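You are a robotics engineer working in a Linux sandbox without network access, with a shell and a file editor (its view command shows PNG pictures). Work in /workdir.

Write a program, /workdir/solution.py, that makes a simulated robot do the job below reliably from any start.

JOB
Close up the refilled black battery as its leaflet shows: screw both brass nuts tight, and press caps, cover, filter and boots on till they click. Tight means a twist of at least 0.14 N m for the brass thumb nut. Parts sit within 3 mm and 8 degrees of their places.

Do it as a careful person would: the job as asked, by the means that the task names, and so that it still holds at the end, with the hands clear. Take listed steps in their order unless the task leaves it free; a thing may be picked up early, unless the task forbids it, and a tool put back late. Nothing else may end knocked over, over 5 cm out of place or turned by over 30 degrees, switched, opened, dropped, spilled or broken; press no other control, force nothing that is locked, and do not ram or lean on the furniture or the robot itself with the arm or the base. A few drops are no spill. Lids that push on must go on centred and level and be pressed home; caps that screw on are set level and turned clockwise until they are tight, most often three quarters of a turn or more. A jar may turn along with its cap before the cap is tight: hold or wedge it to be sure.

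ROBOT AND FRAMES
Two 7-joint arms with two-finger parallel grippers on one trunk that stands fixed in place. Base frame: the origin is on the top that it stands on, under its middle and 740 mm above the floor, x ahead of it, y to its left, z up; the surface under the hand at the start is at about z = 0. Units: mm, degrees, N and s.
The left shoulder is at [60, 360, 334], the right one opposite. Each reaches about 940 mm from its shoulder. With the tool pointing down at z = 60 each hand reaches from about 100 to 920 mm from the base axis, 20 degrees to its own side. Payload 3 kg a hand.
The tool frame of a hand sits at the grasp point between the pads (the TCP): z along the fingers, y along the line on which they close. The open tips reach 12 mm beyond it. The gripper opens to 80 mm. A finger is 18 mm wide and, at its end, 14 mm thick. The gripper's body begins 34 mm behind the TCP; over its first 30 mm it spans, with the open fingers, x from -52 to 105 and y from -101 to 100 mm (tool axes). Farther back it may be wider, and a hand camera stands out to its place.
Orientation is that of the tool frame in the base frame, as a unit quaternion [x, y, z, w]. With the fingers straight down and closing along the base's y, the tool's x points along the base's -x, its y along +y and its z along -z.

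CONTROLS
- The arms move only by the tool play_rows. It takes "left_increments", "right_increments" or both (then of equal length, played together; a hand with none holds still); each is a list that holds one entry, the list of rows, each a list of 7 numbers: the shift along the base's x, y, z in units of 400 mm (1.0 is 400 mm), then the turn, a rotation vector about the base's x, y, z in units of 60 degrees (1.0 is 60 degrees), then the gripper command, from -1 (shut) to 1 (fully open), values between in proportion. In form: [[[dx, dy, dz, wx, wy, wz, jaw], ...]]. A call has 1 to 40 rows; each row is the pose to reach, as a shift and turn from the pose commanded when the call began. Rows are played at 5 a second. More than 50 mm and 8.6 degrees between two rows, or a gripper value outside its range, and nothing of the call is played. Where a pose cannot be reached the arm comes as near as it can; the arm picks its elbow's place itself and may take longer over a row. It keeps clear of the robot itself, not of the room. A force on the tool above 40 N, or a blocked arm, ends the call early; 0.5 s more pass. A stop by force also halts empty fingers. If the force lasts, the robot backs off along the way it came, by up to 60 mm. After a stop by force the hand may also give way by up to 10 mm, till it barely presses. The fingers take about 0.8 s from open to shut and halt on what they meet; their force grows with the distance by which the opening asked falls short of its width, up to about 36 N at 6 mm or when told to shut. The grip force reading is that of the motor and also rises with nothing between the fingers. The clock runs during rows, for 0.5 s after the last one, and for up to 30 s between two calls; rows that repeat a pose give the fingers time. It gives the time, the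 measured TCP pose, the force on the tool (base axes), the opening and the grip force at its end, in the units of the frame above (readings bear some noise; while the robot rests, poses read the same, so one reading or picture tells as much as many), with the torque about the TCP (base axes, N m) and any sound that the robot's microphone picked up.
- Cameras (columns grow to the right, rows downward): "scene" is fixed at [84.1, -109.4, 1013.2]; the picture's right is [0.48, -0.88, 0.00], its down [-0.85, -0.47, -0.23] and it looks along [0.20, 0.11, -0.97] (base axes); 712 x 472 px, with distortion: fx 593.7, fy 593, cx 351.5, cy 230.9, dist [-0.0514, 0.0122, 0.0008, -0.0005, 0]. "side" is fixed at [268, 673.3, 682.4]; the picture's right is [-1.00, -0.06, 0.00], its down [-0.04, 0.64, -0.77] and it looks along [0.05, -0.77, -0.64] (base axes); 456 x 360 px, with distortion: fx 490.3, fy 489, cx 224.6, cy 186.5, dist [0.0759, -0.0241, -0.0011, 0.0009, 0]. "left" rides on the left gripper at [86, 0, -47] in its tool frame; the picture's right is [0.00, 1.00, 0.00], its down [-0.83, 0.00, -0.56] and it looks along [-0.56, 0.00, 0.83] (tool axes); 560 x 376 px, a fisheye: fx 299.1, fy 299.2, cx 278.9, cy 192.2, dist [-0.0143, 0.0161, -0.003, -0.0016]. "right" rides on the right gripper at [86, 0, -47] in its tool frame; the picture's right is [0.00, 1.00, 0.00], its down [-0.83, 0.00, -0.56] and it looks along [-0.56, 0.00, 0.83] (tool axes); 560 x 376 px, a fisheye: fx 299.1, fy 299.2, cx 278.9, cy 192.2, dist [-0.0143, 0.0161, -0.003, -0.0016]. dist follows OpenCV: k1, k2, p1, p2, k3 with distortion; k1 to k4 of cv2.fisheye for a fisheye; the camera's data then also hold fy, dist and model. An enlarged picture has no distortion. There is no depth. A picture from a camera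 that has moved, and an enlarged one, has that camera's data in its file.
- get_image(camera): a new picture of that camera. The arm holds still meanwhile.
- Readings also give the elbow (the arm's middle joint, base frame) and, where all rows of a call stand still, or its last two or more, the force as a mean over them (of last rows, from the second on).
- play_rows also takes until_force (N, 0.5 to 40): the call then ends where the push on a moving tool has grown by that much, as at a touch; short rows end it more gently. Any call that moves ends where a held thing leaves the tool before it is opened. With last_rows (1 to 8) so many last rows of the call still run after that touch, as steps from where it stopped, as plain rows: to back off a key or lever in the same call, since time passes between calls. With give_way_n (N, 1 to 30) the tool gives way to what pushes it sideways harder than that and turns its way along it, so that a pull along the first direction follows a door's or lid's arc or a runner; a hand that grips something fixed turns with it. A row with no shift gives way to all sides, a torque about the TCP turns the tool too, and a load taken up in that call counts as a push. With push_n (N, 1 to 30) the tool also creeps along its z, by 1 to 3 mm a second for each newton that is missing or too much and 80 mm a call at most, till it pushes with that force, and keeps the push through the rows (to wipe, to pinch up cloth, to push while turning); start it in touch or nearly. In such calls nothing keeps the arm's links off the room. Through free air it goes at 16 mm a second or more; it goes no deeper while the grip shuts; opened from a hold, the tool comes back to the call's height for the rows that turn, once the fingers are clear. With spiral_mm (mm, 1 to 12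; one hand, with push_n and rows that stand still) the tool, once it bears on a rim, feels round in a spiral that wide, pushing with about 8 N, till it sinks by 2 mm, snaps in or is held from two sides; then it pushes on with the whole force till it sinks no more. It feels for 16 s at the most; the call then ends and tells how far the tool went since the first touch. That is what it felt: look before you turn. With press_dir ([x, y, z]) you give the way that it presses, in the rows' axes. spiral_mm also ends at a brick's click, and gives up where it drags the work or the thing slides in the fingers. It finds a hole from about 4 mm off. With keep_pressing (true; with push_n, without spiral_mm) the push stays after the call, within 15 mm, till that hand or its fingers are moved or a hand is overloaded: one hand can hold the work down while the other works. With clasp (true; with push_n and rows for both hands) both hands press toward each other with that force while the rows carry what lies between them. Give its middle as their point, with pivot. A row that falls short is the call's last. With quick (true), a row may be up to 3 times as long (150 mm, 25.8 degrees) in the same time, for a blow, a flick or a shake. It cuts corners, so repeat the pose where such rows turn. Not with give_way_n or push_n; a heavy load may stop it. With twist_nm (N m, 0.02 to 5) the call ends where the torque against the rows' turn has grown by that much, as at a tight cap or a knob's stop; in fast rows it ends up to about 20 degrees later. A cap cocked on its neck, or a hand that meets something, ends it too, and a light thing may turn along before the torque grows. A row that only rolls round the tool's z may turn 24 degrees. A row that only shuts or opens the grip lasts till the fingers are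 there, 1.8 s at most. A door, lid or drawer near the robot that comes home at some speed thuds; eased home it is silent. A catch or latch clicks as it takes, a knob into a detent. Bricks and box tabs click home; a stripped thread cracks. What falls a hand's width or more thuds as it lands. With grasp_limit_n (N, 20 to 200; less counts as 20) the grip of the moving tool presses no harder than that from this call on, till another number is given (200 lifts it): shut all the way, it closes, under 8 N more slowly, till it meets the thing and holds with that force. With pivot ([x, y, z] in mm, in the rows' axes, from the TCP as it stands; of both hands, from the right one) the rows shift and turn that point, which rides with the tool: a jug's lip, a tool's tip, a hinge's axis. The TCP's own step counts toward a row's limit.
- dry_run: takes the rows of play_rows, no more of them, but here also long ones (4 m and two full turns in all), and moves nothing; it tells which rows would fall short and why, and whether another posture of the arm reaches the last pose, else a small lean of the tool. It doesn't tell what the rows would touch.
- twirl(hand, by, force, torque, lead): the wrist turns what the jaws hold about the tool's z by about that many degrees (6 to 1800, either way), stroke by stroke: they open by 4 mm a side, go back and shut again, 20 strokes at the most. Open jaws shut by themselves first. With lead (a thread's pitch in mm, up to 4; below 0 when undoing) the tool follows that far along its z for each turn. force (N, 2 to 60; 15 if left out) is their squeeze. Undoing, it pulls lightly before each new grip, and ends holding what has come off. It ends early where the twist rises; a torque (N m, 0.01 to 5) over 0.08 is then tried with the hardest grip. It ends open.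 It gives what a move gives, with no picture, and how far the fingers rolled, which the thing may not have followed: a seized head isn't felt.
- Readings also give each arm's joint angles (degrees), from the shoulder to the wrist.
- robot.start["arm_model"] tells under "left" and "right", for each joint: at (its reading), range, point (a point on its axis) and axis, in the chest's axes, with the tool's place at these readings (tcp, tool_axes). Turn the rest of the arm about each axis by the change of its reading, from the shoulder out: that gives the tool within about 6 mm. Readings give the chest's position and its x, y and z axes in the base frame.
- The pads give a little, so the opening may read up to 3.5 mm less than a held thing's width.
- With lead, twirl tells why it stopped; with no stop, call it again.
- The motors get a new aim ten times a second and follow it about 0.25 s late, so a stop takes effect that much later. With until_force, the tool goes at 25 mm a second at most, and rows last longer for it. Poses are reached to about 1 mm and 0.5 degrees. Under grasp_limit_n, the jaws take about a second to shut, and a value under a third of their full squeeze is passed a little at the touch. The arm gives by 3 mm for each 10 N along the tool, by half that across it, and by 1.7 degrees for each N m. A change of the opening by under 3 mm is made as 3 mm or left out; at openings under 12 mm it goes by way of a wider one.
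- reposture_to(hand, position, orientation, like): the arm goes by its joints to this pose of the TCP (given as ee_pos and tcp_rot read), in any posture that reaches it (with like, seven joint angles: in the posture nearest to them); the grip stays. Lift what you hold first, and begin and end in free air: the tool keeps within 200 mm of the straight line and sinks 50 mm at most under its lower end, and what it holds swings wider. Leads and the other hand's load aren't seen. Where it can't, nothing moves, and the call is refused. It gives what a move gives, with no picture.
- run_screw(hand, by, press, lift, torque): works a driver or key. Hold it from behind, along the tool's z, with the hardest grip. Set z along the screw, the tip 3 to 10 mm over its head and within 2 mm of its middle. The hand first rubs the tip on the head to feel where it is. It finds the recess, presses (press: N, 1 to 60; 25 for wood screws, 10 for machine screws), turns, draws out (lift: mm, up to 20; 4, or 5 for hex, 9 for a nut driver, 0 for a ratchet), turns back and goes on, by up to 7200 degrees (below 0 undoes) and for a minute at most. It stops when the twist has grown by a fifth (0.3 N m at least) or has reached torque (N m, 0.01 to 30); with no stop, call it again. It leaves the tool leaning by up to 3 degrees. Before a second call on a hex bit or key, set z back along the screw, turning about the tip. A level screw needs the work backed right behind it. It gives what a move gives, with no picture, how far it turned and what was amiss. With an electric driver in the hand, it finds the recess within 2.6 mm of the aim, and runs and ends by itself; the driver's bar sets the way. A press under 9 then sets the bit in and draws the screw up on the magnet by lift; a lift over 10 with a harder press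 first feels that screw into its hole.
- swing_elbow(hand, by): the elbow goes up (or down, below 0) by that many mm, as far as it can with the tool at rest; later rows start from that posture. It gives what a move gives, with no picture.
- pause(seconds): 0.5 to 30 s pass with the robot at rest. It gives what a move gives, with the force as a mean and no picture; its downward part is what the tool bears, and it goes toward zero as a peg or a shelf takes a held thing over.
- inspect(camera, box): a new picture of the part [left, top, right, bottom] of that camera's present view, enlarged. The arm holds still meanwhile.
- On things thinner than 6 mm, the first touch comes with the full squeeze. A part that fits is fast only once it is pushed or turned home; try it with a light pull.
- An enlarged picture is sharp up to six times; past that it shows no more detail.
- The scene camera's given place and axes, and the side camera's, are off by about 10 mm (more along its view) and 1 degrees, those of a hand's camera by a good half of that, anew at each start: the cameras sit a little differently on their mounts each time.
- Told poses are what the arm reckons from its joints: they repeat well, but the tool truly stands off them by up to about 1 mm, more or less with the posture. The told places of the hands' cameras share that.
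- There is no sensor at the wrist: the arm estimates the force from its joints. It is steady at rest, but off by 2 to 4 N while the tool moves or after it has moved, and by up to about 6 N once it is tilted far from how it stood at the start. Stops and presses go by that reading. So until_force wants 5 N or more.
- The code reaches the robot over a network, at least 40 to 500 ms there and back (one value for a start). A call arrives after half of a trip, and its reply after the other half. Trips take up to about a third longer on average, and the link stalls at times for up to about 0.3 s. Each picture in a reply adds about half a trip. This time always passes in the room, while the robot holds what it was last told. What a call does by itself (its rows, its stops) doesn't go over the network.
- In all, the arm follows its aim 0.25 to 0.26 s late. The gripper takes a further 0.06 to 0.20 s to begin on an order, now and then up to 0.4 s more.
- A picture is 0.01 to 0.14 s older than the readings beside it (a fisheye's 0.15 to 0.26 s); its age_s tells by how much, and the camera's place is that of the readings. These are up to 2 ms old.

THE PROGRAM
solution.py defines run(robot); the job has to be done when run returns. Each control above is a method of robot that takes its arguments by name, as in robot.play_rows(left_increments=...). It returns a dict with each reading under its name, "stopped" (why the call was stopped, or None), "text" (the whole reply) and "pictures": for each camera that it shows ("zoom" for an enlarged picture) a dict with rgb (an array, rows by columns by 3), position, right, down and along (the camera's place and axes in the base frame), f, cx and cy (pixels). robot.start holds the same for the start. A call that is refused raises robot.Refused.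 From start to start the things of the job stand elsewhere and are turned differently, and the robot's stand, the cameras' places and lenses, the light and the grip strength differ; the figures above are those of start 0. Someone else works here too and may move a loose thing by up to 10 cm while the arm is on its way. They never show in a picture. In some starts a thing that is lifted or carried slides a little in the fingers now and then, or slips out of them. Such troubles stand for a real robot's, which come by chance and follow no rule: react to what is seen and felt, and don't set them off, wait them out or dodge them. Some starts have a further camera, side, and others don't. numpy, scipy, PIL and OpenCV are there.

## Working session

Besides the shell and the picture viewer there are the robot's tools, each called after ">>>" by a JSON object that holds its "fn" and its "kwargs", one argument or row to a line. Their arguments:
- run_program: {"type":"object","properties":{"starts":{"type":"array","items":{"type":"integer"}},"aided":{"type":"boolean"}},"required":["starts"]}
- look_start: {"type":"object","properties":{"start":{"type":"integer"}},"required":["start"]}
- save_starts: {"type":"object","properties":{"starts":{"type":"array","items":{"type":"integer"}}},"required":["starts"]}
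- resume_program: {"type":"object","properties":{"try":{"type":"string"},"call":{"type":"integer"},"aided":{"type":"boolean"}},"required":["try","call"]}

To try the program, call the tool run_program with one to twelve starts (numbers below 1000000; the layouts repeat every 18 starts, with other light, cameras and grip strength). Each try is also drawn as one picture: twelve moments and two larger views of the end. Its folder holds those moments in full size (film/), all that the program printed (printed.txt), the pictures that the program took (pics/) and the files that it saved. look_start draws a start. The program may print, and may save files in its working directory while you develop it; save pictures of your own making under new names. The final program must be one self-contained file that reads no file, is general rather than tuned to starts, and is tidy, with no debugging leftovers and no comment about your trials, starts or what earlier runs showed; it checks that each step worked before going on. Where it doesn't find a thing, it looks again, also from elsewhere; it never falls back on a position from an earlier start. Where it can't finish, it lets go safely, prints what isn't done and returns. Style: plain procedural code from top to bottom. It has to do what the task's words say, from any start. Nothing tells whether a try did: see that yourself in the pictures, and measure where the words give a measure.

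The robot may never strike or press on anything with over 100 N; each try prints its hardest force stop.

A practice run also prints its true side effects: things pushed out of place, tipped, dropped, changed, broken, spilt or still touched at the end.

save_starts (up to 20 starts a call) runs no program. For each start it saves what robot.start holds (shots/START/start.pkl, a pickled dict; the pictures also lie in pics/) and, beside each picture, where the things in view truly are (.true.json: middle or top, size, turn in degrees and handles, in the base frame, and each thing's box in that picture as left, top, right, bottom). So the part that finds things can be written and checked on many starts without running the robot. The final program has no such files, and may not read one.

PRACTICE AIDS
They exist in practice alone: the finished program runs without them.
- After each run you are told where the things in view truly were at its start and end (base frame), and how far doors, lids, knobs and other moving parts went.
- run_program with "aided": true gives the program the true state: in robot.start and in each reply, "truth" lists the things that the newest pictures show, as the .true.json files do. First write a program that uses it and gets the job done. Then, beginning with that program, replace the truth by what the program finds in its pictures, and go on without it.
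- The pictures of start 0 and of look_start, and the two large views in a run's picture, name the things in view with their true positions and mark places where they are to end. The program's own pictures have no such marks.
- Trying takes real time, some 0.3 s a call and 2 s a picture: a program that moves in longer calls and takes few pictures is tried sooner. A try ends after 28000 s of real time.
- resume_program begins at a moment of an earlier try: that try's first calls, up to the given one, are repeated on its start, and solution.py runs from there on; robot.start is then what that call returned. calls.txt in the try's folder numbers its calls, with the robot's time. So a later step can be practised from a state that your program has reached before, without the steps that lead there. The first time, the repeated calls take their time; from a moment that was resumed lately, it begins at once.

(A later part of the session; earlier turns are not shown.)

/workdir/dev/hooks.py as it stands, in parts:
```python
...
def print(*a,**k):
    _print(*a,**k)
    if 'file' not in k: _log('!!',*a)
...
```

```bash
cd /workdir && cat src/20*.py src/25*.py
```

```text
# ---------------------------------------------------------------- seeing the battery
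# Its pose is x, y, z and heading.

def on_battery(pose, points):
    return np.asarray(points, float) @ turn("z", pose[3]).T + pose[:3]


def battery_edges():
    edges = [line_edges((-74.8, -43.2, 79.5), (74.8, -43.2, 79.5), 20),
             box_edges(-39.7, 39.7, 19.35, 43.55, 94.1, 8), ring_edges(*VENT, 94.1, 5.7, 20),
             box_edges(24.9, 33.45, 32.5, 36.6, 94.1, 5)]
    edges += [ring_edges(x, y, 87.05, 2.88, 12) for x, y in NECKS]
    for side, stud in zip((-1, 1), STUDS):
        edges += [line_edges((side * 74.8, -43.2, 79.5), (side * 74.8, 15, 79.5), 10),
                  box_edges(side * 47.9, side * 74.35, 16.8, 43.6, 89.5, 6),
                  ring_edges(*stud, 93.4, 8.45, 20), ring_edges(*stud, 115.0, 2.05, 8)]
    arm = np.vstack([line_edges((1.8, -1.08, 0), (4.4, -1.08, 0), 3), line_edges((4.7, -0.4, 0), (4.7, 0.4, 0), 2),
                     line_edges((4.4, 1.08, 0), (1.8, 1.08, 0), 3)])
    edges += [placed(arm, (-29.55, 32.05, 94.1), turn("z", angle)) for angle in (0, 90, 180, 270)]
    return np.vstack(edges)


def battery_guesses(view):
    """Poses that put the red terminal on a red patch and the white + and - signs on bright marks."""
    rgb = cv2.GaussianBlur(view["rgb"], (0, 0), 1.0)
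    bright = tones(rgb)[0]
    signs = np.array([(-29.5, 32, 94), (29.2, 34.5, 94)]) - [*STUDS[0], 90]
    around = np.array([(4.5, 5.5, 0), (4.5, -5.5, 0), (-4.5, 5.5, 0), (-4.5, -5.5, 0)])
    headings = np.arange(0.0, 360.0, 1.0)
    turns = np.array([turn("z", heading) for heading in headings])
    shifts = lattice(range(-6, 7, 2), range(-6, 7, 2), [0])
    guesses = []
    for outline in cv2.findContours(is_red(rgb).astype(np.uint8), cv2.RETR_EXTERNAL, cv2.CHAIN_APPROX_SIMPLE)[0]:
        middle, sides, _ = cv2.minAreaRect(on_level(view, outline[:, 0], 90)[:, :2].astype(np.float32))
        if min(sides) < 20 or max(sides) > 45:
            continue

        def probe(point):
            return sample(bright, project(view, [*middle, 90] + shifts[:, None] + turns @ point))

        marks = [probe(sign) - np.max([probe(sign + step) for step in around], 0) for sign in signs]
        score = np.min(marks, 0) + 0.3 * np.sum(marks, 0)
        i, j = np.unravel_index(np.argmax(score), score.shape)
        if score[i, j] > 0.1:
            guesses.append(np.r_[[*middle, 0] + shifts[i] - turns[j] @ [*STUDS[0], 0], headings[j]])
    return guesses


def fit_battery(view, guess, edges):
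    """The battery's pose near the guess, and how well the picture bears it out."""
    pixel = np.linalg.norm(on_battery(guess, (0, 0, 90)) - view["eye"]) / view["f"]
    shifts = lattice(np.arange(-4, 4.1), np.arange(-4, 4.1), [0])
    tries = [(*best_shift(view, placed(edges, guess[:3], turn("z", heading)), shifts, max(1.0, 0.6 / pixel)), heading)
             for heading in guess[3] + np.arange(-3, 3.1)]
    shift, _, heading = max(tries, key=lambda item: item[1])
    return fit_edges(lambda pose: [(view, placed(edges, pose[:3], turn("z", pose[3])))],
                     np.r_[guess[:3] + shift, heading], 3.0, (4, 3, 2, 2))


def battery_blocks(fitted):
    """The battery and the parts on it as upright blocks: x, y, half length, half width (0 if round), top."""
    blocks = [(0, 0, *CASE), (0, 31.5, 40, 12, 94)]
    for x, y in STUDS:
        blocks += [(x, y, 13.3, 13.3, 89.5), (x, y, 8.5, 0, 93.4), (x, y, 3, 0, 115)]
    for kind, (x, y), home, _ in fitted:
        length, width, height = COVER if kind == "cover" else (ROUND[kind][0], 0, ROUND[kind][1])
        blocks.append((x, y, length, width, home + height))
    return blocks + [(x, y, 4.5, 0, 87) for x, y in NECKS]


def open_battery_edges(view, pose, fitted):
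    """The battery's edges that neither it nor the parts on it hide from this camera."""
    edges = battery_edges()
    eye = (view["eye"] - pose[:3]) @ turn("z", pose[3])
    rays = edges[:, None, :3] + unit(eye - edges[:, :3])[:, None] * np.arange(2.0, 70.0, 1.5)[:, None]
    hidden = np.zeros(rays.shape[:2], bool)
    for x, y, length, width, top in battery_blocks(fitted):
        dx, dy = np.abs(rays[..., 0] - x), np.abs(rays[..., 1] - y)
        hidden |= ((dx < length) & (dy < width) if width else np.hypot(dx, dy) < length + 0.7) & (rays[..., 2] < top)
    return edges[~hidden.any(1)]


# ---------------------------------------------------------------- seeing loose parts on the bench

def against_bench(view):
    """The picture's tones, less those of the green mat."""
    if "tones" not in view:
        tone = np.stack(tones(cv2.GaussianBlur(view["rgb"].astype(np.float32), (0, 0), 1.0)), -1)
        greenish = (tone[..., 1] > 0.04) & (tone[..., 1] < 0.2) & (np.abs(tone[..., 2]) < 0.4) & (tone[..., 0] > 3.9)
        mat = tone[greenish] if greenish.sum() > 200 else tone.reshape(-1, 3)
        mat = mat[mat[:, 0] >= np.percentile(mat[:, 0], 80) - 0.6]
        view["tones"] = tone - np.median(mat, 0)
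    return view["tones"]


def disc(radius):
    return cv2.getStructuringElement(cv2.MORPH_ELLIPSE, (2 * round(radius) + 1,) * 2)


def large_patches(mask, pixels):
    _, labels, stats, _ = cv2.connectedComponentsWithStats(mask.astype(np.uint8), connectivity=4)
    return mask & (stats[:, cv2.CC_STAT_AREA] >= pixels)[labels]


def bench_mask(view):
    """The pixels that show the bare mat or its yellow lines."""
    if "bench" not in view:
        light, green, warm = np.moveaxis(against_bench(view), -1, 0)
        mat = (green > -0.036) & (green < 0.08) & (np.abs(warm) < 0.2) & (light > -0.62)
        yellow = (green > 0.1) & (warm > 0.45) & (light > -0.8)
        _, labels, stats, _ = cv2.connectedComponentsWithStats(yellow.astype(np.uint8))
        scale = view["f"] / view["eye"][2]
        stripe = yellow & (np.hypot(stats[:, 2], stats[:, 3]) > 60 * scale)[labels]
        fringe = ndimage.binary_dilation(stripe, iterations=3) & (green > 0) & (light > -0.62)
        bores = cv2.morphologyEx(light, cv2.MORPH_BLACKHAT, disc(5 * scale)) > 0.35
        filled = cv2.morphologyEx(yellow.astype(np.uint8), cv2.MORPH_CLOSE, disc(5 * scale))
        bores &= cv2.erode(filled, disc(4 * scale)) > 0
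        nuts = cv2.dilate(bores.astype(np.uint8), disc(6 * scale)) > 0
        view["bench"] = large_patches(ndimage.binary_opening((mat | stripe | fringe) & ~nuts, iterations=2), 500)
    return view["bench"]


def cylinder_edges(view, foot, axis, radius, low, high, bevel=0.0):
    """What a camera sees of a cylinder: the rim that faces it, its flanks and the other rim's outline."""
    if (view["eye"] - foot) @ axis < (low + high) / 2:
        axis, low, high = -axis, -high, -low
    side = unit(np.cross(axis, view["eye"] - foot))
    front = np.cross(side, axis)
    graze = np.arccos(min(1.0, radius / max((view["eye"] - foot) @ front, 1e-6)))
    angle = np.linspace(-1, 1, 12) * max(graze, 1.0)
    cos, sin = np.cos(angle), np.sin(angle)
    near_arc = np.stack([radius * cos, radius * sin, 0 * cos, -sin, cos, 0 * cos], 1)
    edges = [ring_edges(0, 0, high, radius - bevel, 24), placed(near_arc, low * UP, np.eye(3))]
    if bevel and unit(view["eye"] - foot) @ axis > 0.77:
        edges.append(placed(near_arc, (high - bevel) * UP, turn("z", 180)))
    edges += [line_edges((radius * cos[end], radius * sin[end], low), (radius * cos[end], radius * sin[end], high), 4)
              for end in (0, -1)]
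    return placed(np.vstack(edges), foot, np.stack([front, side, axis], 1))


def part_edges(view, kind, foot, axis=UP):
    radius, height = ROUND[kind]
    facing = unit(view["eye"] - foot) @ axis
    edges = [cylinder_edges(view, foot, axis, radius, STEM.get(kind, (0, 0))[1], height, BEVEL[kind] * (facing > 0))]
    if (kind in BORE and abs(facing) > 0.3) or (kind in MOUTH and facing < -0.3):
        edges.append(cylinder_edges(view, foot, axis, {**BORE, **MOUTH}[kind], 0.0, height)[:24])
    if kind in STEM and facing < 0.2:
        edges.append(cylinder_edges(view, foot, axis, STEM[kind][0], 0.0, STEM[kind][1])[24 * (facing > 0):])
    return np.vstack(edges)


def resting(thing):
    """The foot and the axis of a round part that stands (lean 0), lies (90) or stands on its head (180)."""
    axis = turn("z", thing.get("heading", 0)) @ turn("y", -thing.get("lean", 0)) @ UP
    middle = np.array([*thing["at"], thing_block(thing)[2] / 2])
    return middle - ROUND[thing["kind"]][1] / 2 * axis, axis


def kinds_of_colour(tone):
    light, green, warm = tone
    if green < -0.25 and warm > 0.4:
        return ["red boot"]
    if warm > 0.45:
        return ["nut"]
    greys = {"cap": light < -0.25, "black boot": light < -0.25, "spacer": light > -0.9, "filter": light > -0.3}
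    return [kind for kind, possible in greys.items() if possible]


def ring_tones(view, at, z, radius, count):
    return sample(against_bench(view), project(view, ring_edges(at[0], at[1], z, radius, count)[:, :3]))


def top_matches(view, kind, at):
    """Whether the top face has this kind's colour, and a bore only if the kind has one."""
    radius, height = ROUND[kind]
    face, middle = (np.median(ring_tones(view, at, height, distance, 16), 0) for distance in (0.76 * radius, 1.3))
    pierced = abs(middle[0] - face[0]) > 0.16
    return kind in kinds_of_colour(face) and pierced == (kind in BORE)


def fit_along(view, edges, directions, spans):
    """Move an edge model along the directions, within the spans, onto the picture's edges: the shift and its score."""
    pixel = np.linalg.norm(view["eye"] - edges[:, :3].mean(0)) / view["f"]
    step = max(max(spans) / 12, pixel)
    blur = max(1.0, 0.6 * step / pixel)
    shifts = lattice(*(np.arange(-span, span + 0.01, step) for span in spans)) @ directions
    shift = best_shift(view, edges, shifts, blur)[0]
    last = np.clip(0.8 / pixel, 2.4, 6.0)
    rest, score = fit_edges(lambda v: [(view, edges + [*(shift + v @ directions), 0, 0, 0])],
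                            np.zeros(len(spans)), 5.0, (last + 1.5 * blur, last))
    return shift + rest @ directions, score


def fit_resting(view, thing, span):
    """The round part, moved to where the picture shows it, with the score of the fit."""
    shift, score = fit_along(view, part_edges(view, thing["kind"], *resting(thing)), np.eye(3)[:2], (span, span))
    thing = {**thing, "at": thing["at"] + shift[:2], "score": score}
    if thing.get("lean") == 90:
        edges = part_edges(view, thing["kind"], *resting(thing)) - [*thing["at"], 0, 0, 0, 0]
        values, score = fit_edges(lambda v: [(view, placed(edges, [*v[:2], 0], turn("z", v[2])))],
                                  [*thing["at"], 0], 10.0, (10, 7, 5))
        thing.update(at=values[:2], heading=thing["heading"] + values[2], score=score)
    return thing


def hollowness(view, thing):
    """From -1 to 1: whether a standing cap or boot, seen from above, shows a bright rim round a darker mouth."""
    if thing["kind"] not in MOUTH or apart(thing["at"], view["eye"]) > 0.7 * view["eye"][2]:
        return 0.0
    (radius, height), mouth = ROUND[thing["kind"]], MOUTH[thing["kind"]]
    rim, within = (ring_tones(view, thing["at"], height, distance, 24)[:, 0]
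                   for distance in ((radius + mouth) / 2, 0.85 * mouth))
    return np.clip((np.median(rim - within) - 0.4) / 0.2, -1, 1)


def all_poses(kind, at, heading=0.0):
    """The ways in which a round part can rest. Only a spacer has two like ends."""
    standing, lying = ((0,), range(-90, 90, 10)) if kind == "spacer" else ((0, 180), range(-180, 180, 10))
    return [{"kind": kind, "at": at, "lean": lean, "heading": heading + turned}
            for lean, turned in [(lean, 0) for lean in standing] + [(90, turned) for turned in lying]]


def best_pose(view, poses, expected):
    """Of several ways in which a part may rest, the one with most edges found and fewest missed."""
    def evidence(fit):
        foot, axis = resting(fit)
        return (len(part_edges(view, fit["kind"], foot, axis)) * (2 * fit["score"] - 1)
                + 5 * axis @ expected - 50 * max(0, hollowness(view, fit) * axis[2]))

    return max((fit_resting(view, pose, 8.0) for pose in poses), key=evidence)


def blobs(view, mask):
    """The small patches of a mask in an enlarged picture: their middles and sides on the bench, and their tones."""
    mask = mask.astype(np.uint8)
    for outline in cv2.findContours(mask, cv2.RETR_LIST, cv2.CHAIN_APPROX_NONE)[0]:
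        if len(outline) > 12 and inside(view, outline[:, 0], 3).all() and cv2.contourArea(outline, oriented=True) < 0:
            middle, sides, _ = cv2.minAreaRect(on_level(view, outline[:, 0], 7)[:, :2].astype(np.float32))
            if min(sides) > 3.5 and max(sides) < 55:
                filled = cv2.drawContours(np.zeros_like(mask), [outline], -1, 1, -1) > 0
                yield np.array(middle), sides, np.median(against_bench(view)[filled], 0)


def find_round_parts(view):
    """Upright parts, and small things of no known upright shape (kind None), in an enlarged picture."""
    found = []
    for middle, sides, tone in blobs(view, ndimage.binary_opening(~bench_mask(view), iterations=2)):
        fits = []
        for kind, (radius, _) in ROUND.items():
            alike = kind in kinds_of_colour(tone) and -5 < min(sides) - 2 * radius < 12
            if alike or (kind in BORE and min(sides) < 28):
                fit = fit_resting(view, {"kind": kind, "at": middle}, 9.0)
                if fit["score"] > 0.6 and top_matches(view, kind, fit["at"]):
                    fits.append(fit)
        if fits:
            found.append(max(fits, key=lambda fit: fit["score"]))
        elif min(sides) > 6:
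            found.append({"kind": None, "at": middle, "score": 0.0, "size": max(sides)})
    return found


def cover_edges(view, foot, rotation):
    """The cover's top edges, and the lower and upright edges of the walls that face the camera."""
    length, width, height = COVER
    x, y, _ = (view["eye"] - foot) @ rotation
    facing = [x < -length, y < -width, x > length, y > width]
    corners = [(-length, width), (-length, -width), (length, -width), (length, width)]
    edges = [box_edges(0.3 - length, length - 0.3, 0.3 - width, width - 0.3, height - 0.3, 14),
             box_edges(-length, length, -width, width, 0.3, 14)[np.repeat(facing, 14)]]
    edges += [line_edges((*corners[i], 0), (*corners[i], height), 7) for i in range(4) if facing[i] or facing[i - 1]]
    return placed(np.vstack(edges), foot, rotation)


def fit_cover(view, near, heading):
    foot = np.array([near[0], near[1], 0.0])
    edges = cover_edges(view, foot, turn("z", heading))
    span = np.arange(-6, 6.1, 1.0)
    shift = best_shift(view, edges, lattice(span, span, [0]), 2.0)[0]

    def model(values):
        return [(view, placed(edges - [*foot, 0, 0, 0], [*values[:2], 0], turn("z", values[2])))]

    fits = [fit_edges(model, [x, y, 0], 5.0, (8, 5, 3, 2.5)) for x, y, _ in (foot, foot + shift)]
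    values, score = max(fits, key=lambda fit: fit[1])
    return {"kind": "cover", "at": values[:2], "heading": heading + values[2], "score": score}


def find_cover(view):
    light, green, warm = np.moveaxis(against_bench(view), -1, 0)
    slate = ndimage.binary_opening((green < -0.05) & (warm < -0.03) & (light < 0.45), iterations=3)
    slate = cv2.morphologyEx(slate.astype(np.uint8), cv2.MORPH_OPEN, disc(15 * view["f"] / view["eye"][2]))
    found = []
    for outline in cv2.findContours(slate, cv2.RETR_EXTERNAL, cv2.CHAIN_APPROX_SIMPLE)[0]:
        middle, sides, angle = cv2.minAreaRect(on_level(view, outline[:, 0], COVER[2])[:, :2].astype(np.float32))
        if 38 < min(sides) < 54 and 138 < max(sides) < 158:
            cover = fit_cover(view, middle, angle + 90 * (sides[1] > sides[0]))
            around = placed(box_edges(-83, 83, -32, 32, 0, 10), [*cover["at"], 0], turn("z", cover["heading"]))
            if cover["score"] > 0.6 and sample(bench_mask(view), project(view, around[:, :3])).mean() > 0.4:
                found.append(cover)
    return found
```

```bash
cd /workdir && cat src/40*.py src/80*.py; python3 - <<'E'
import ast,re,collections
s=open('solution.py').read(); t=ast.parse(s)
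names=collections.Counter(n.id for n in ast.walk(t) if isinstance(n,ast.Name) and isinstance(n.ctx,ast.Load))
for n in t.body:
    if isinstance(n,(ast.FunctionDef,ast.ClassDef)) and not names[n.name]: print('unused def',n.name)
    if isinstance(n,ast.Assign):
        for x in ast.walk(n):
            if isinstance(x,ast.Name) and isinstance(x.ctx,ast.Store) and not names[x.id]: print('unused const',x.id)
    if isinstance(n,ast.FunctionDef):
        ld={x.id for x in ast.walk(n) if isinstance(x,ast.Name) and isinstance(x.ctx,ast.Load)}
        st={x.id for x in ast.walk(n) if isinstance(x,ast.Name) and isinstance(x.ctx,ast.Store)}|{a.arg for a in n.args.args}
        u=st-ld-{'_'}
        if u: print('unused local',n.name,u)
E
```

```text
# ---------------------------------------------------------------- moving

# Places of the left TCP, each with the arm's joint angles; the right arm mirrors them.
LIMBER = ((440, 400, 400), (-6, -32, 0, 140, 0, 72, 9))
PARKED = ((506, 480, 706), (-95, 0, 80, 60, 0, 120, 0))  # the narrow side of the shoulder is toward the other arm
FREE_AIR = ((-100, 60, 320), (540, 760, 1300))  # two corners of the space in which the left hand may swing


def command(job, control, **arguments):
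    reply = getattr(job["robot"], control)(**arguments)
    job["now"].update(reply)
    for line in reply["text"].splitlines():
        if line.startswith("heard:"):
            job["clicks"] += line.count("snap") + line.count("click") - line.count("pop")
    if "hand" in arguments:
        job["aim"][arguments["hand"]] = tool_pose(job, arguments["hand"])[0]
    return reply


def tool_pose(job, hand):
    return np.array(job["now"][hand + "_ee_pos"], float), Rotation.from_quat(job["now"][hand + "_tcp_rot"]).as_matrix()


def stance_of(job, hand):
    position, rotation = tool_pose(job, hand)
    heading = np.degrees(np.arctan2(-rotation[0, 1], rotation[1, 1]))
    by_joint = bearing(hand, position) + HANDS[hand] * job["now"][hand + "_joint angles"][6]
    tilt = np.degrees(np.arctan2(rotation[2, 0], -rotation[2, 2]))
    return np.array([*position, by_joint + wrap(heading - by_joint), tilt])


def raised(stance, by):
    return stance + [0, 0, by, 0, 0]


def at_level(stance, z):
    return raised(stance, z - stance[2])


def rows_for(job, hand, stances):
    position, rotation = job["aim"][hand], tool_pose(job, hand)[1]
    rows, before = [], np.zeros(3)
    for stance in stances:
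        vector = Rotation.from_matrix(attitude(stance) @ rotation.T).as_rotvec(degrees=True)
        same_turns = [vector + laps * 360 * unit(vector) for laps in (0, -1, 1)]
        before = min(same_turns, key=lambda other: np.linalg.norm(other - before))
        rows.append([*((stance[:3] - position) / 400).tolist(), *(before / 60).tolist(), job["jaw"][hand] / 40 - 1])
    return rows


def play(job, hand, rows, **options):
    """Play rows, and keep track of the commanded position, from which the next rows count."""
    reply = command(job, "play_rows", **{hand + "_increments": [rows]}, **options)
    aim = job["aim"][hand] + 400 * np.array(rows[-1][:3])
    off = tool_pose(job, hand)[0] - aim
    job["aim"][hand] = aim + np.where(np.abs(off) < 1.2, 0.2 * any(rows[-1][:3]) * off, off)
    return reply


def stand(job, hand, rows, **options):
    return play(job, hand, [[0.0] * 6 + [job["jaw"][hand] / 40 - 1]] * rows, **options)


def set_jaw(job, hand, opening, **options):
    job["jaw"][hand] = float(opening)
    stand(job, hand, 2, **options)
    return job["now"][hand + "_grip_width"]


def grips_something(job, hand):
    """Whether the fingers bear on a thing. On rubber their force comes and goes, so a low reading is taken twice."""
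    def bearing_on():
        return job["now"][hand + "_grip_width"] > 3 and job["now"][hand + "_grip_force"] > 0.4

    if not bearing_on():
        stand(job, hand, 3)
    return bearing_on()


def check_hold(job, hand):
    if job["held"] and job["held"]["hand"] == hand and not grips_something(job, hand):
        kind, job["held"] = job["held"]["kind"], None
        job["lost near"] = tool_pose(job, hand)[0][:2]
        raise Setback(f"the {kind} slipped out of the fingers")


def spaced(job, hand, stances, step):
    """The way from the hand's stance through the given ones, in steps that a row can take."""
    fine = [np.r_[job["aim"][hand], stance_of(job, hand)[3:]]]
    for stance in stances:
        change = stance - fine[-1]
        count = int(np.ceil(max(np.linalg.norm(change[:3]) / step, np.linalg.norm(change[3:]) / 7.6, 1e-6)))
        fine += list(np.linspace(fine[-1], stance, count + 1)[1:])
    return fine[1:]


def follow(job, hand, stances, step=42.0, **options):
    """Move through the stances. Gives True if a touch that was asked for ended the move."""
    fine = spaced(job, hand, stances + 2 * stances[-1:], step)
    while fine:
        here = stance_of(job, hand)
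        if np.linalg.norm((fine[0] - here)[:3]) > 49 or np.linalg.norm(wrap((fine[0] - here)[3:])) > 8.4:
            raise Setback("the arm fell short on its way")
        some = list(itertools.takewhile(lambda stance: np.linalg.norm((stance - fine[0])[3:]) < 160, fine[:40]))
        fine = fine[len(some) - 1:] if len(some) < len(fine) else []
        stopped = play(job, hand, rows_for(job, hand, some), **options)["stopped"]
        check_hold(job, hand)
        if stopped and "left the tool" in stopped:  # said of soft parts that are still held
            passed = 1 + np.argmin(np.linalg.norm(some - stance_of(job, hand), axis=1))
            fine = spaced(job, hand, some[passed:] + fine, 1.1 * step)
        elif stopped and "until_force" in options:
            return True
        elif stopped:
            raise Setback(stopped)
    if np.linalg.norm(stance_of(job, hand)[:3] - stances[-1][:3]) > 12:
        raise Setback("the arm fell short of its aim")
    return False


def travel(job, hand, way):
    """Follow a way through free air in stages, and lift the elbow whenever it comes near the mast."""
    def gap():
        return apart(job["now"][hand + "_elbow"], MAST)

    fine = spaced(job, hand, way, 30.0 if job["held"] else 40.0)
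    while fine:
        count = max(4, int((gap() - 100) / 13))
        follow(job, hand, fine[:count])
        fine = fine[count:]
        if gap() < 185:
            command(job, "swing_elbow", hand=hand, by=150)


def in_reach(job, hand, stances):
    fine = spaced(job, hand, stances, 42.0)
    rows = rows_for(job, hand, fine[::-1 - len(fine) // 40][::-1])
    try:
        return "every row is in reach" in command(job, "dry_run", **{hand + "_increments": [rows]})["text"]
    except job["robot"].Refused:
        return False


def route(hand, start, end, heights, load, lowest):
    """Stances that lead round the shoulder, with the hand and its load above the heights: also the last, if need be."""
    share = np.linspace(0, 1, 49)[:, None]
    path = start + (end - start) * share
    ends = np.array([(np.radians(bearing(hand, stance)), apart(stance, shoulder(hand))) for stance in (start, end)])
    angle, radius = (ends[0] + (ends[1] - ends[0]) * share).T
    if min(apart(stance, shoulder(hand)) for stance in path) < min(340, radius.min() - 5):
        path[:, :2] = shoulder(hand)[:2] + radius[:, None] * np.stack([np.cos(angle), np.sin(angle)], 1)
    levels = [stance[2] + overlap(heights, hand_points(hand, stance, load)) for stance in path]
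    least = np.maximum(path[:, 2], lowest) if lowest else min(start[2], end[2])
    path[:, 2] = np.maximum(ndimage.maximum_filter1d(levels, 9) + 8, least)
    return list(path[::4]) + [raised(end, max(0, overlap(heights, hand_points(hand, end, load))))]


def load_points(kind):
    """The fingers with a part of this kind in them, or else from shut to open."""
    if not kind:
        return np.vstack([finger_points(opening) for opening in (0, 40, 80)])
    length, width, depth = (115, 23, 20) if kind == "cover" else (15, 14, 30)
    return np.vstack([finger_points(2 * width), box_points((-length, length), (-width, width), (0, depth), 12)])


def way_to(job, hand, stance, lowest=148):
    """An empty hand travels high, and a part is carried no higher than need be."""
    heights, here, kind = height_map(job), stance_of(job, hand), job["held"] and job["held"]["kind"]
    return route(hand, here, stance, padded(heights * (heights <= UNSEEN), 14 if kind else 20), load_points(kind),
                 0 if kind or apart(here, stance) < 20 else lowest)


def rise(job, hand, level):
    """Go straight up to a level, or as near to it as is in reach."""
    here = stance_of(job, hand)
    for z in np.arange(level, here[2], -20):
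        if in_reach(job, hand, [at_level(here, z)]):
            follow(job, hand, [at_level(here, z)])
            break


def go_any_way(job, hand, stances, lowest=148):
    """Go to the first of these stances that is in reach. Gives False if none is."""
    for stance in stances:
        way = way_to(job, hand, np.array(stance, float), lowest)
        if in_reach(job, hand, way):
            follow(job, hand, way)
            return True
    return False


def edge_away(job, hand):
    """Feel the way a little toward more room, at the same level. Gives False if there is no such way."""
    here, maps = stance_of(job, hand), padded_maps(height_map(job))
    load = load_points(job["held"]["kind"]) if job["held"] else finger_points(job["jaw"][hand])

    def clash(stance):
        return max(0, overlap(maps[2], hand_points(hand, stance, load)))

    def cost(stance):
        return strain(hand, stance) + apart(stance, (400, 0)) / 10 + min(12, crowding(maps, hand, stance, load))

    steps = [here + step for step in lattice((-20, 0, 20), (-20, 0, 20), [0], (-10, 0, 10), [0]) if step[:2].any()]
    for stance in sorted(steps, key=cost):
        if max(clash(stance), clash((here + stance) / 2)) < clash(here) + 0.1 and in_reach(job, hand, [stance]):
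            return not follow(job, hand, [stance], 5.0, until_force=9)
    return False


def lead_out(job, hand):
    """Lead the hand out into free air on its own side, by way of small steps where the arm is hemmed in."""
    side = HANDS[hand]
    for _ in range(10):
        here = stance_of(job, hand)
        headings = (15 * side, here[3] + 5 * side - bearing(hand, here), here[3])
        if go_any_way(job, hand, [[*np.multiply(LIMBER[0], (1, side, 1)), heading, 0] for heading in headings]):
            return
        steps = [[*(here[:2] + length * unit(np.array([400, y * side]) - here[:2])), min(here[2] + lift, 400),
                  here[3], share * here[4]]
                 for lift, length, share, y in itertools.product((90, 0), (90, 0), (0.4, 1), (150, -150))
                 if lift or length]
        if not (go_any_way(job, hand, steps, 0) or edge_away(job, hand)):
            break
    if stance_of(job, hand)[2] < UNSEEN:
        raise Setback("the arm finds no way out")


def pose_by_joints(job, hand, joints):
    model = job["robot"].start["arm_model"][hand]
    position, rotation = np.array(model["tcp"], float), np.array(model["tool_axes"], float).T
    for angle, at, point, axis in reversed(list(zip(joints, model["at"], model["point"], model["axis"]))):
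        swing = turn_by((angle - at) * unit(np.array(axis, float)))
        position, rotation = point + swing @ (position - point), swing @ rotation
    return position + job["now"]["chest position"], rotation


def reposture(job, hand, position, rotation, joints):
    """Go to a pose by the joints. Gives False if the robot refuses."""
    try:
        stopped = command(job, "reposture_to", hand=hand, position=position.tolist(), like=list(map(float, joints)),
                          orientation=Rotation.from_matrix(rotation).as_quat().tolist())["stopped"]
    except job["robot"].Refused:
        return False
    check_hold(job, hand)
    if stopped and "left the tool" not in stopped:
        raise Setback(stopped)
    return True


def unwind(job, hand):
    """Bring the joints near to the limber posture in small steps, on a way that keeps the hand in free air."""
    start = np.array(job["now"][hand + "_joint angles"], float)
    low, high = np.array(job["robot"].start["arm_model"][hand]["range"]).T
    shares = np.linspace(0, 1, 2 + int(np.abs(LIMBER[1] - start).max() / 25))[1:-1, None]

    def postures(detour):
        return np.clip(start + (LIMBER[1] - start) * shares + detour * np.sin(np.pi * shares), low + 4, high - 4)

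    def outside(joints):
        position, rotation = pose_by_joints(job, hand, joints)
        points = (np.vstack([BODY[::9], TIP * UP]) @ rotation.T + position) * [1, HANDS[hand], 1]
        return np.abs(points - np.clip(points, *FREE_AIR)).max()

    detours = lattice(*4 * [(-8, -4, 0, 4, 8)], [0], (-6, 0, 6), [0]) * len(shares)
    best = min(detours, key=lambda detour: sum(map(outside, postures(detour))) + np.linalg.norm(detour) / 10)
    for joints in postures(best):
        reposture(job, hand, *pose_by_joints(job, hand, joints), joints)


def take_posture(job, hand, position, joints):
    """Bring the arm into a known posture. It swings as it does so, and therefore starts from its own side."""
    if hand in job["out"]:
        lead_out(job, hand)
        unwind(job, hand)
    job["out"].add(hand)
    stance = np.array([position[0], HANDS[hand] * position[1], position[2], 15 * HANDS[hand], 0], float)
    if not reposture(job, hand, stance[:3], attitude(stance), joints):
        follow(job, hand, way_to(job, hand, stance))


def park(job, hand):
    take_posture(job, hand, *PARKED)
    job["out"].discard(hand)


def limber(job, hand):
    take_posture(job, hand, *LIMBER)


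def take_turn(job, hand):
    """Only one arm works over the bench at a time."""
    for other in job["out"] - {hand}:
        park(job, other)
    if hand not in job["out"]:
        limber(job, hand)


def go_first_reachable(job, options, tries=24):
    """Of options (cost, hand, stances, ...), take the cheapest that is in reach, and go to or over its first stance."""
    options = sorted((option for option in options if np.isfinite(option[0])), key=lambda option: option[0])[:400]
    failed, remedies = [], {hand: [edge_away, limber] if job["held"] else [limber] for hand in job["out"]}

    def doubt(option):
        likeness = [np.linalg.norm((option[2][-1] - other[2][-1]) / [60, 60, 60, 30, 15])
                    for other in failed + job["doubted"] if other[1] == option[1]]
        return option[0] + 3 * (option[1] not in job["out"]) + 5 * np.sum(np.exp(-np.square(likeness)))

    while options and len(failed) < tries:
        option = options.pop(int(np.argmin([doubt(option) for option in options])))
        _, hand, stances, *_ = option
        take_turn(job, hand)
        way = way_to(job, hand, stances[0])
        if in_reach(job, hand, way + stances):
            job["chosen"] = [option]
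            travel(job, hand, way)
            return option
        failed.append(option)
        if remedies.get(hand) and (len(failed) > 5 or not options):
            remedies[hand].pop(0)(job, hand)
            options, failed = options + failed, []
    return None


# ---------------------------------------------------------------- the job

def new_job(robot):
    """All that the program knows of the robot, the bench and the work so far."""
    xs, ys = (corner + 1 + 2 * CELL * np.arange(cells // 2) for corner, cells in zip(MAP_CORNER, MAP_CELLS))
    ground = lattice(xs, ys, [0])
    space = lattice(xs, ys, np.arange(2, UNSEEN, 10), [0]).astype(np.int16)
    behind = footprint((-120, 0), 0, 120, 800)
    job = {
        "robot": robot,
        "now": dict(robot.start),  # the latest readings
        "clicks": 0,  # heard so far
        "jaw": {hand: 80.0 for hand in HANDS},  # the openings asked for
        "out": set(HANDS),  # the arms that are not parked
        "seats": {hand: [] for hand in HANDS},  # the told places of the hands' cameras, in the tool frame
        "mount": {},  # the errors of their mounts
        "battery": None,  # its pose
        "pushed from": [],  # the poses from which it has been pushed aside
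        "things": [],  # what lies loose on the bench
        "middle": None,  # of the job's parts
        "round": 0,  # of looking: what is seen later replaces what was seen earlier
        "studied": [],  # places looked at from all sides
        "ground": ground,  # points on the bench
        "paper": np.zeros(len(ground)),  # how white each of them looked
        "unseen": space,  # points above the bench that may be taken, each with how often it seemed free
        "fixed": None,  # the heights that follow from these
        "explained": behind,  # the cells in which only known things stand
        "held": None,  # the part in the fingers
        "set on": None,  # the part that is on its place but not yet fast
        "fitted": [],  # the steps done
        "lost near": None,  # where to look first after a setback
        "chosen": [],  # the option last taken
        "doubted": [],  # those that led to setbacks in this step
        "unfit": [],  # hands and tilts that have failed to reach this step's part or place
        "takers": list(HANDS),  # the hands that are to fit this step's part
        "used spots": [],  # where parts have been put down in this step
    }
    for x, y, length, width, _ in ROBOT:
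        job["explained"] |= footprint((x, y), 0, length + 28, width and width + 28)
    job["aim"] = {hand: tool_pose(job, hand)[0] for hand in HANDS}
    job["lens"] = {hand: look(job, hand) for hand in HANDS}
    return job


def recover(job):
    """After a setback: free the hand, and look at where it happened."""
    for hand in job["out"]:
        if job["held"] and job["held"] is job["set on"]:
            let_go(job)
        rise(job, hand, 170)
    if job["held"]:
        put_down(job)
    if job["lost near"] is not None:
        look_again(job, job["lost near"])


def do_step(job, step):
    clicks = job["clicks"] + (step[0] not in BORE)
    for attempt in range(14):
        try:
            if attempt:
                recover(job)
            fit_part(job, step, clicks)
        except (Setback, job["robot"].Refused) as setback:
            print(f"{step[0]}: {setback}")
            job["doubted"] += job["chosen"]
            continue
        job["fitted"].append(step)
        job.update({"set on": None, "lost near": None, "doubted": [], "unfit": [], "used spots": []})
        return True
    return False


def withdraw(job):
    """Put down what is still held, if need be right below the hand, and take the hands away."""
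    for attempt in range(3):
        try:
            if job["held"] and attempt:
                hand = job["held"]["hand"]
                follow(job, hand, [at_level(stance_of(job, hand), TIP + 2)], 3.0, until_force=8)
                let_go(job)
            elif job["held"]:
                recover(job)
            for hand in list(job["out"]):
                park(job, hand)
            return
        except (Setback, job["robot"].Refused) as setback:
            print(f"withdrawing: {setback}")


def get_bearings(job):
    """Find the battery and the middle of its parts."""
    for _ in range(3):
        try:
            for hand in job["out"]:
                rise(job, hand, 400)
            survey(job)
            parts = [thing["at"] for thing in job["things"] if thing["kind"]]
            if parts:
                job["middle"] = np.median(parts, 0)
                return search(job, lambda: job["battery"] is not None)
        except (Setback, job["robot"].Refused) as setback:
            print(f"looking round: {setback}")
    return False


def run(robot):
    job = new_job(robot)
    if get_bearings(job):
        for step in STEPS:
            if not do_step(job, step):
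                break
    withdraw(job)
    missing = [step[0] for step in STEPS if step not in job["fitted"]]
    print("Not done: " + ", ".join(missing) if missing else "The battery is closed up.")
unused def run
```

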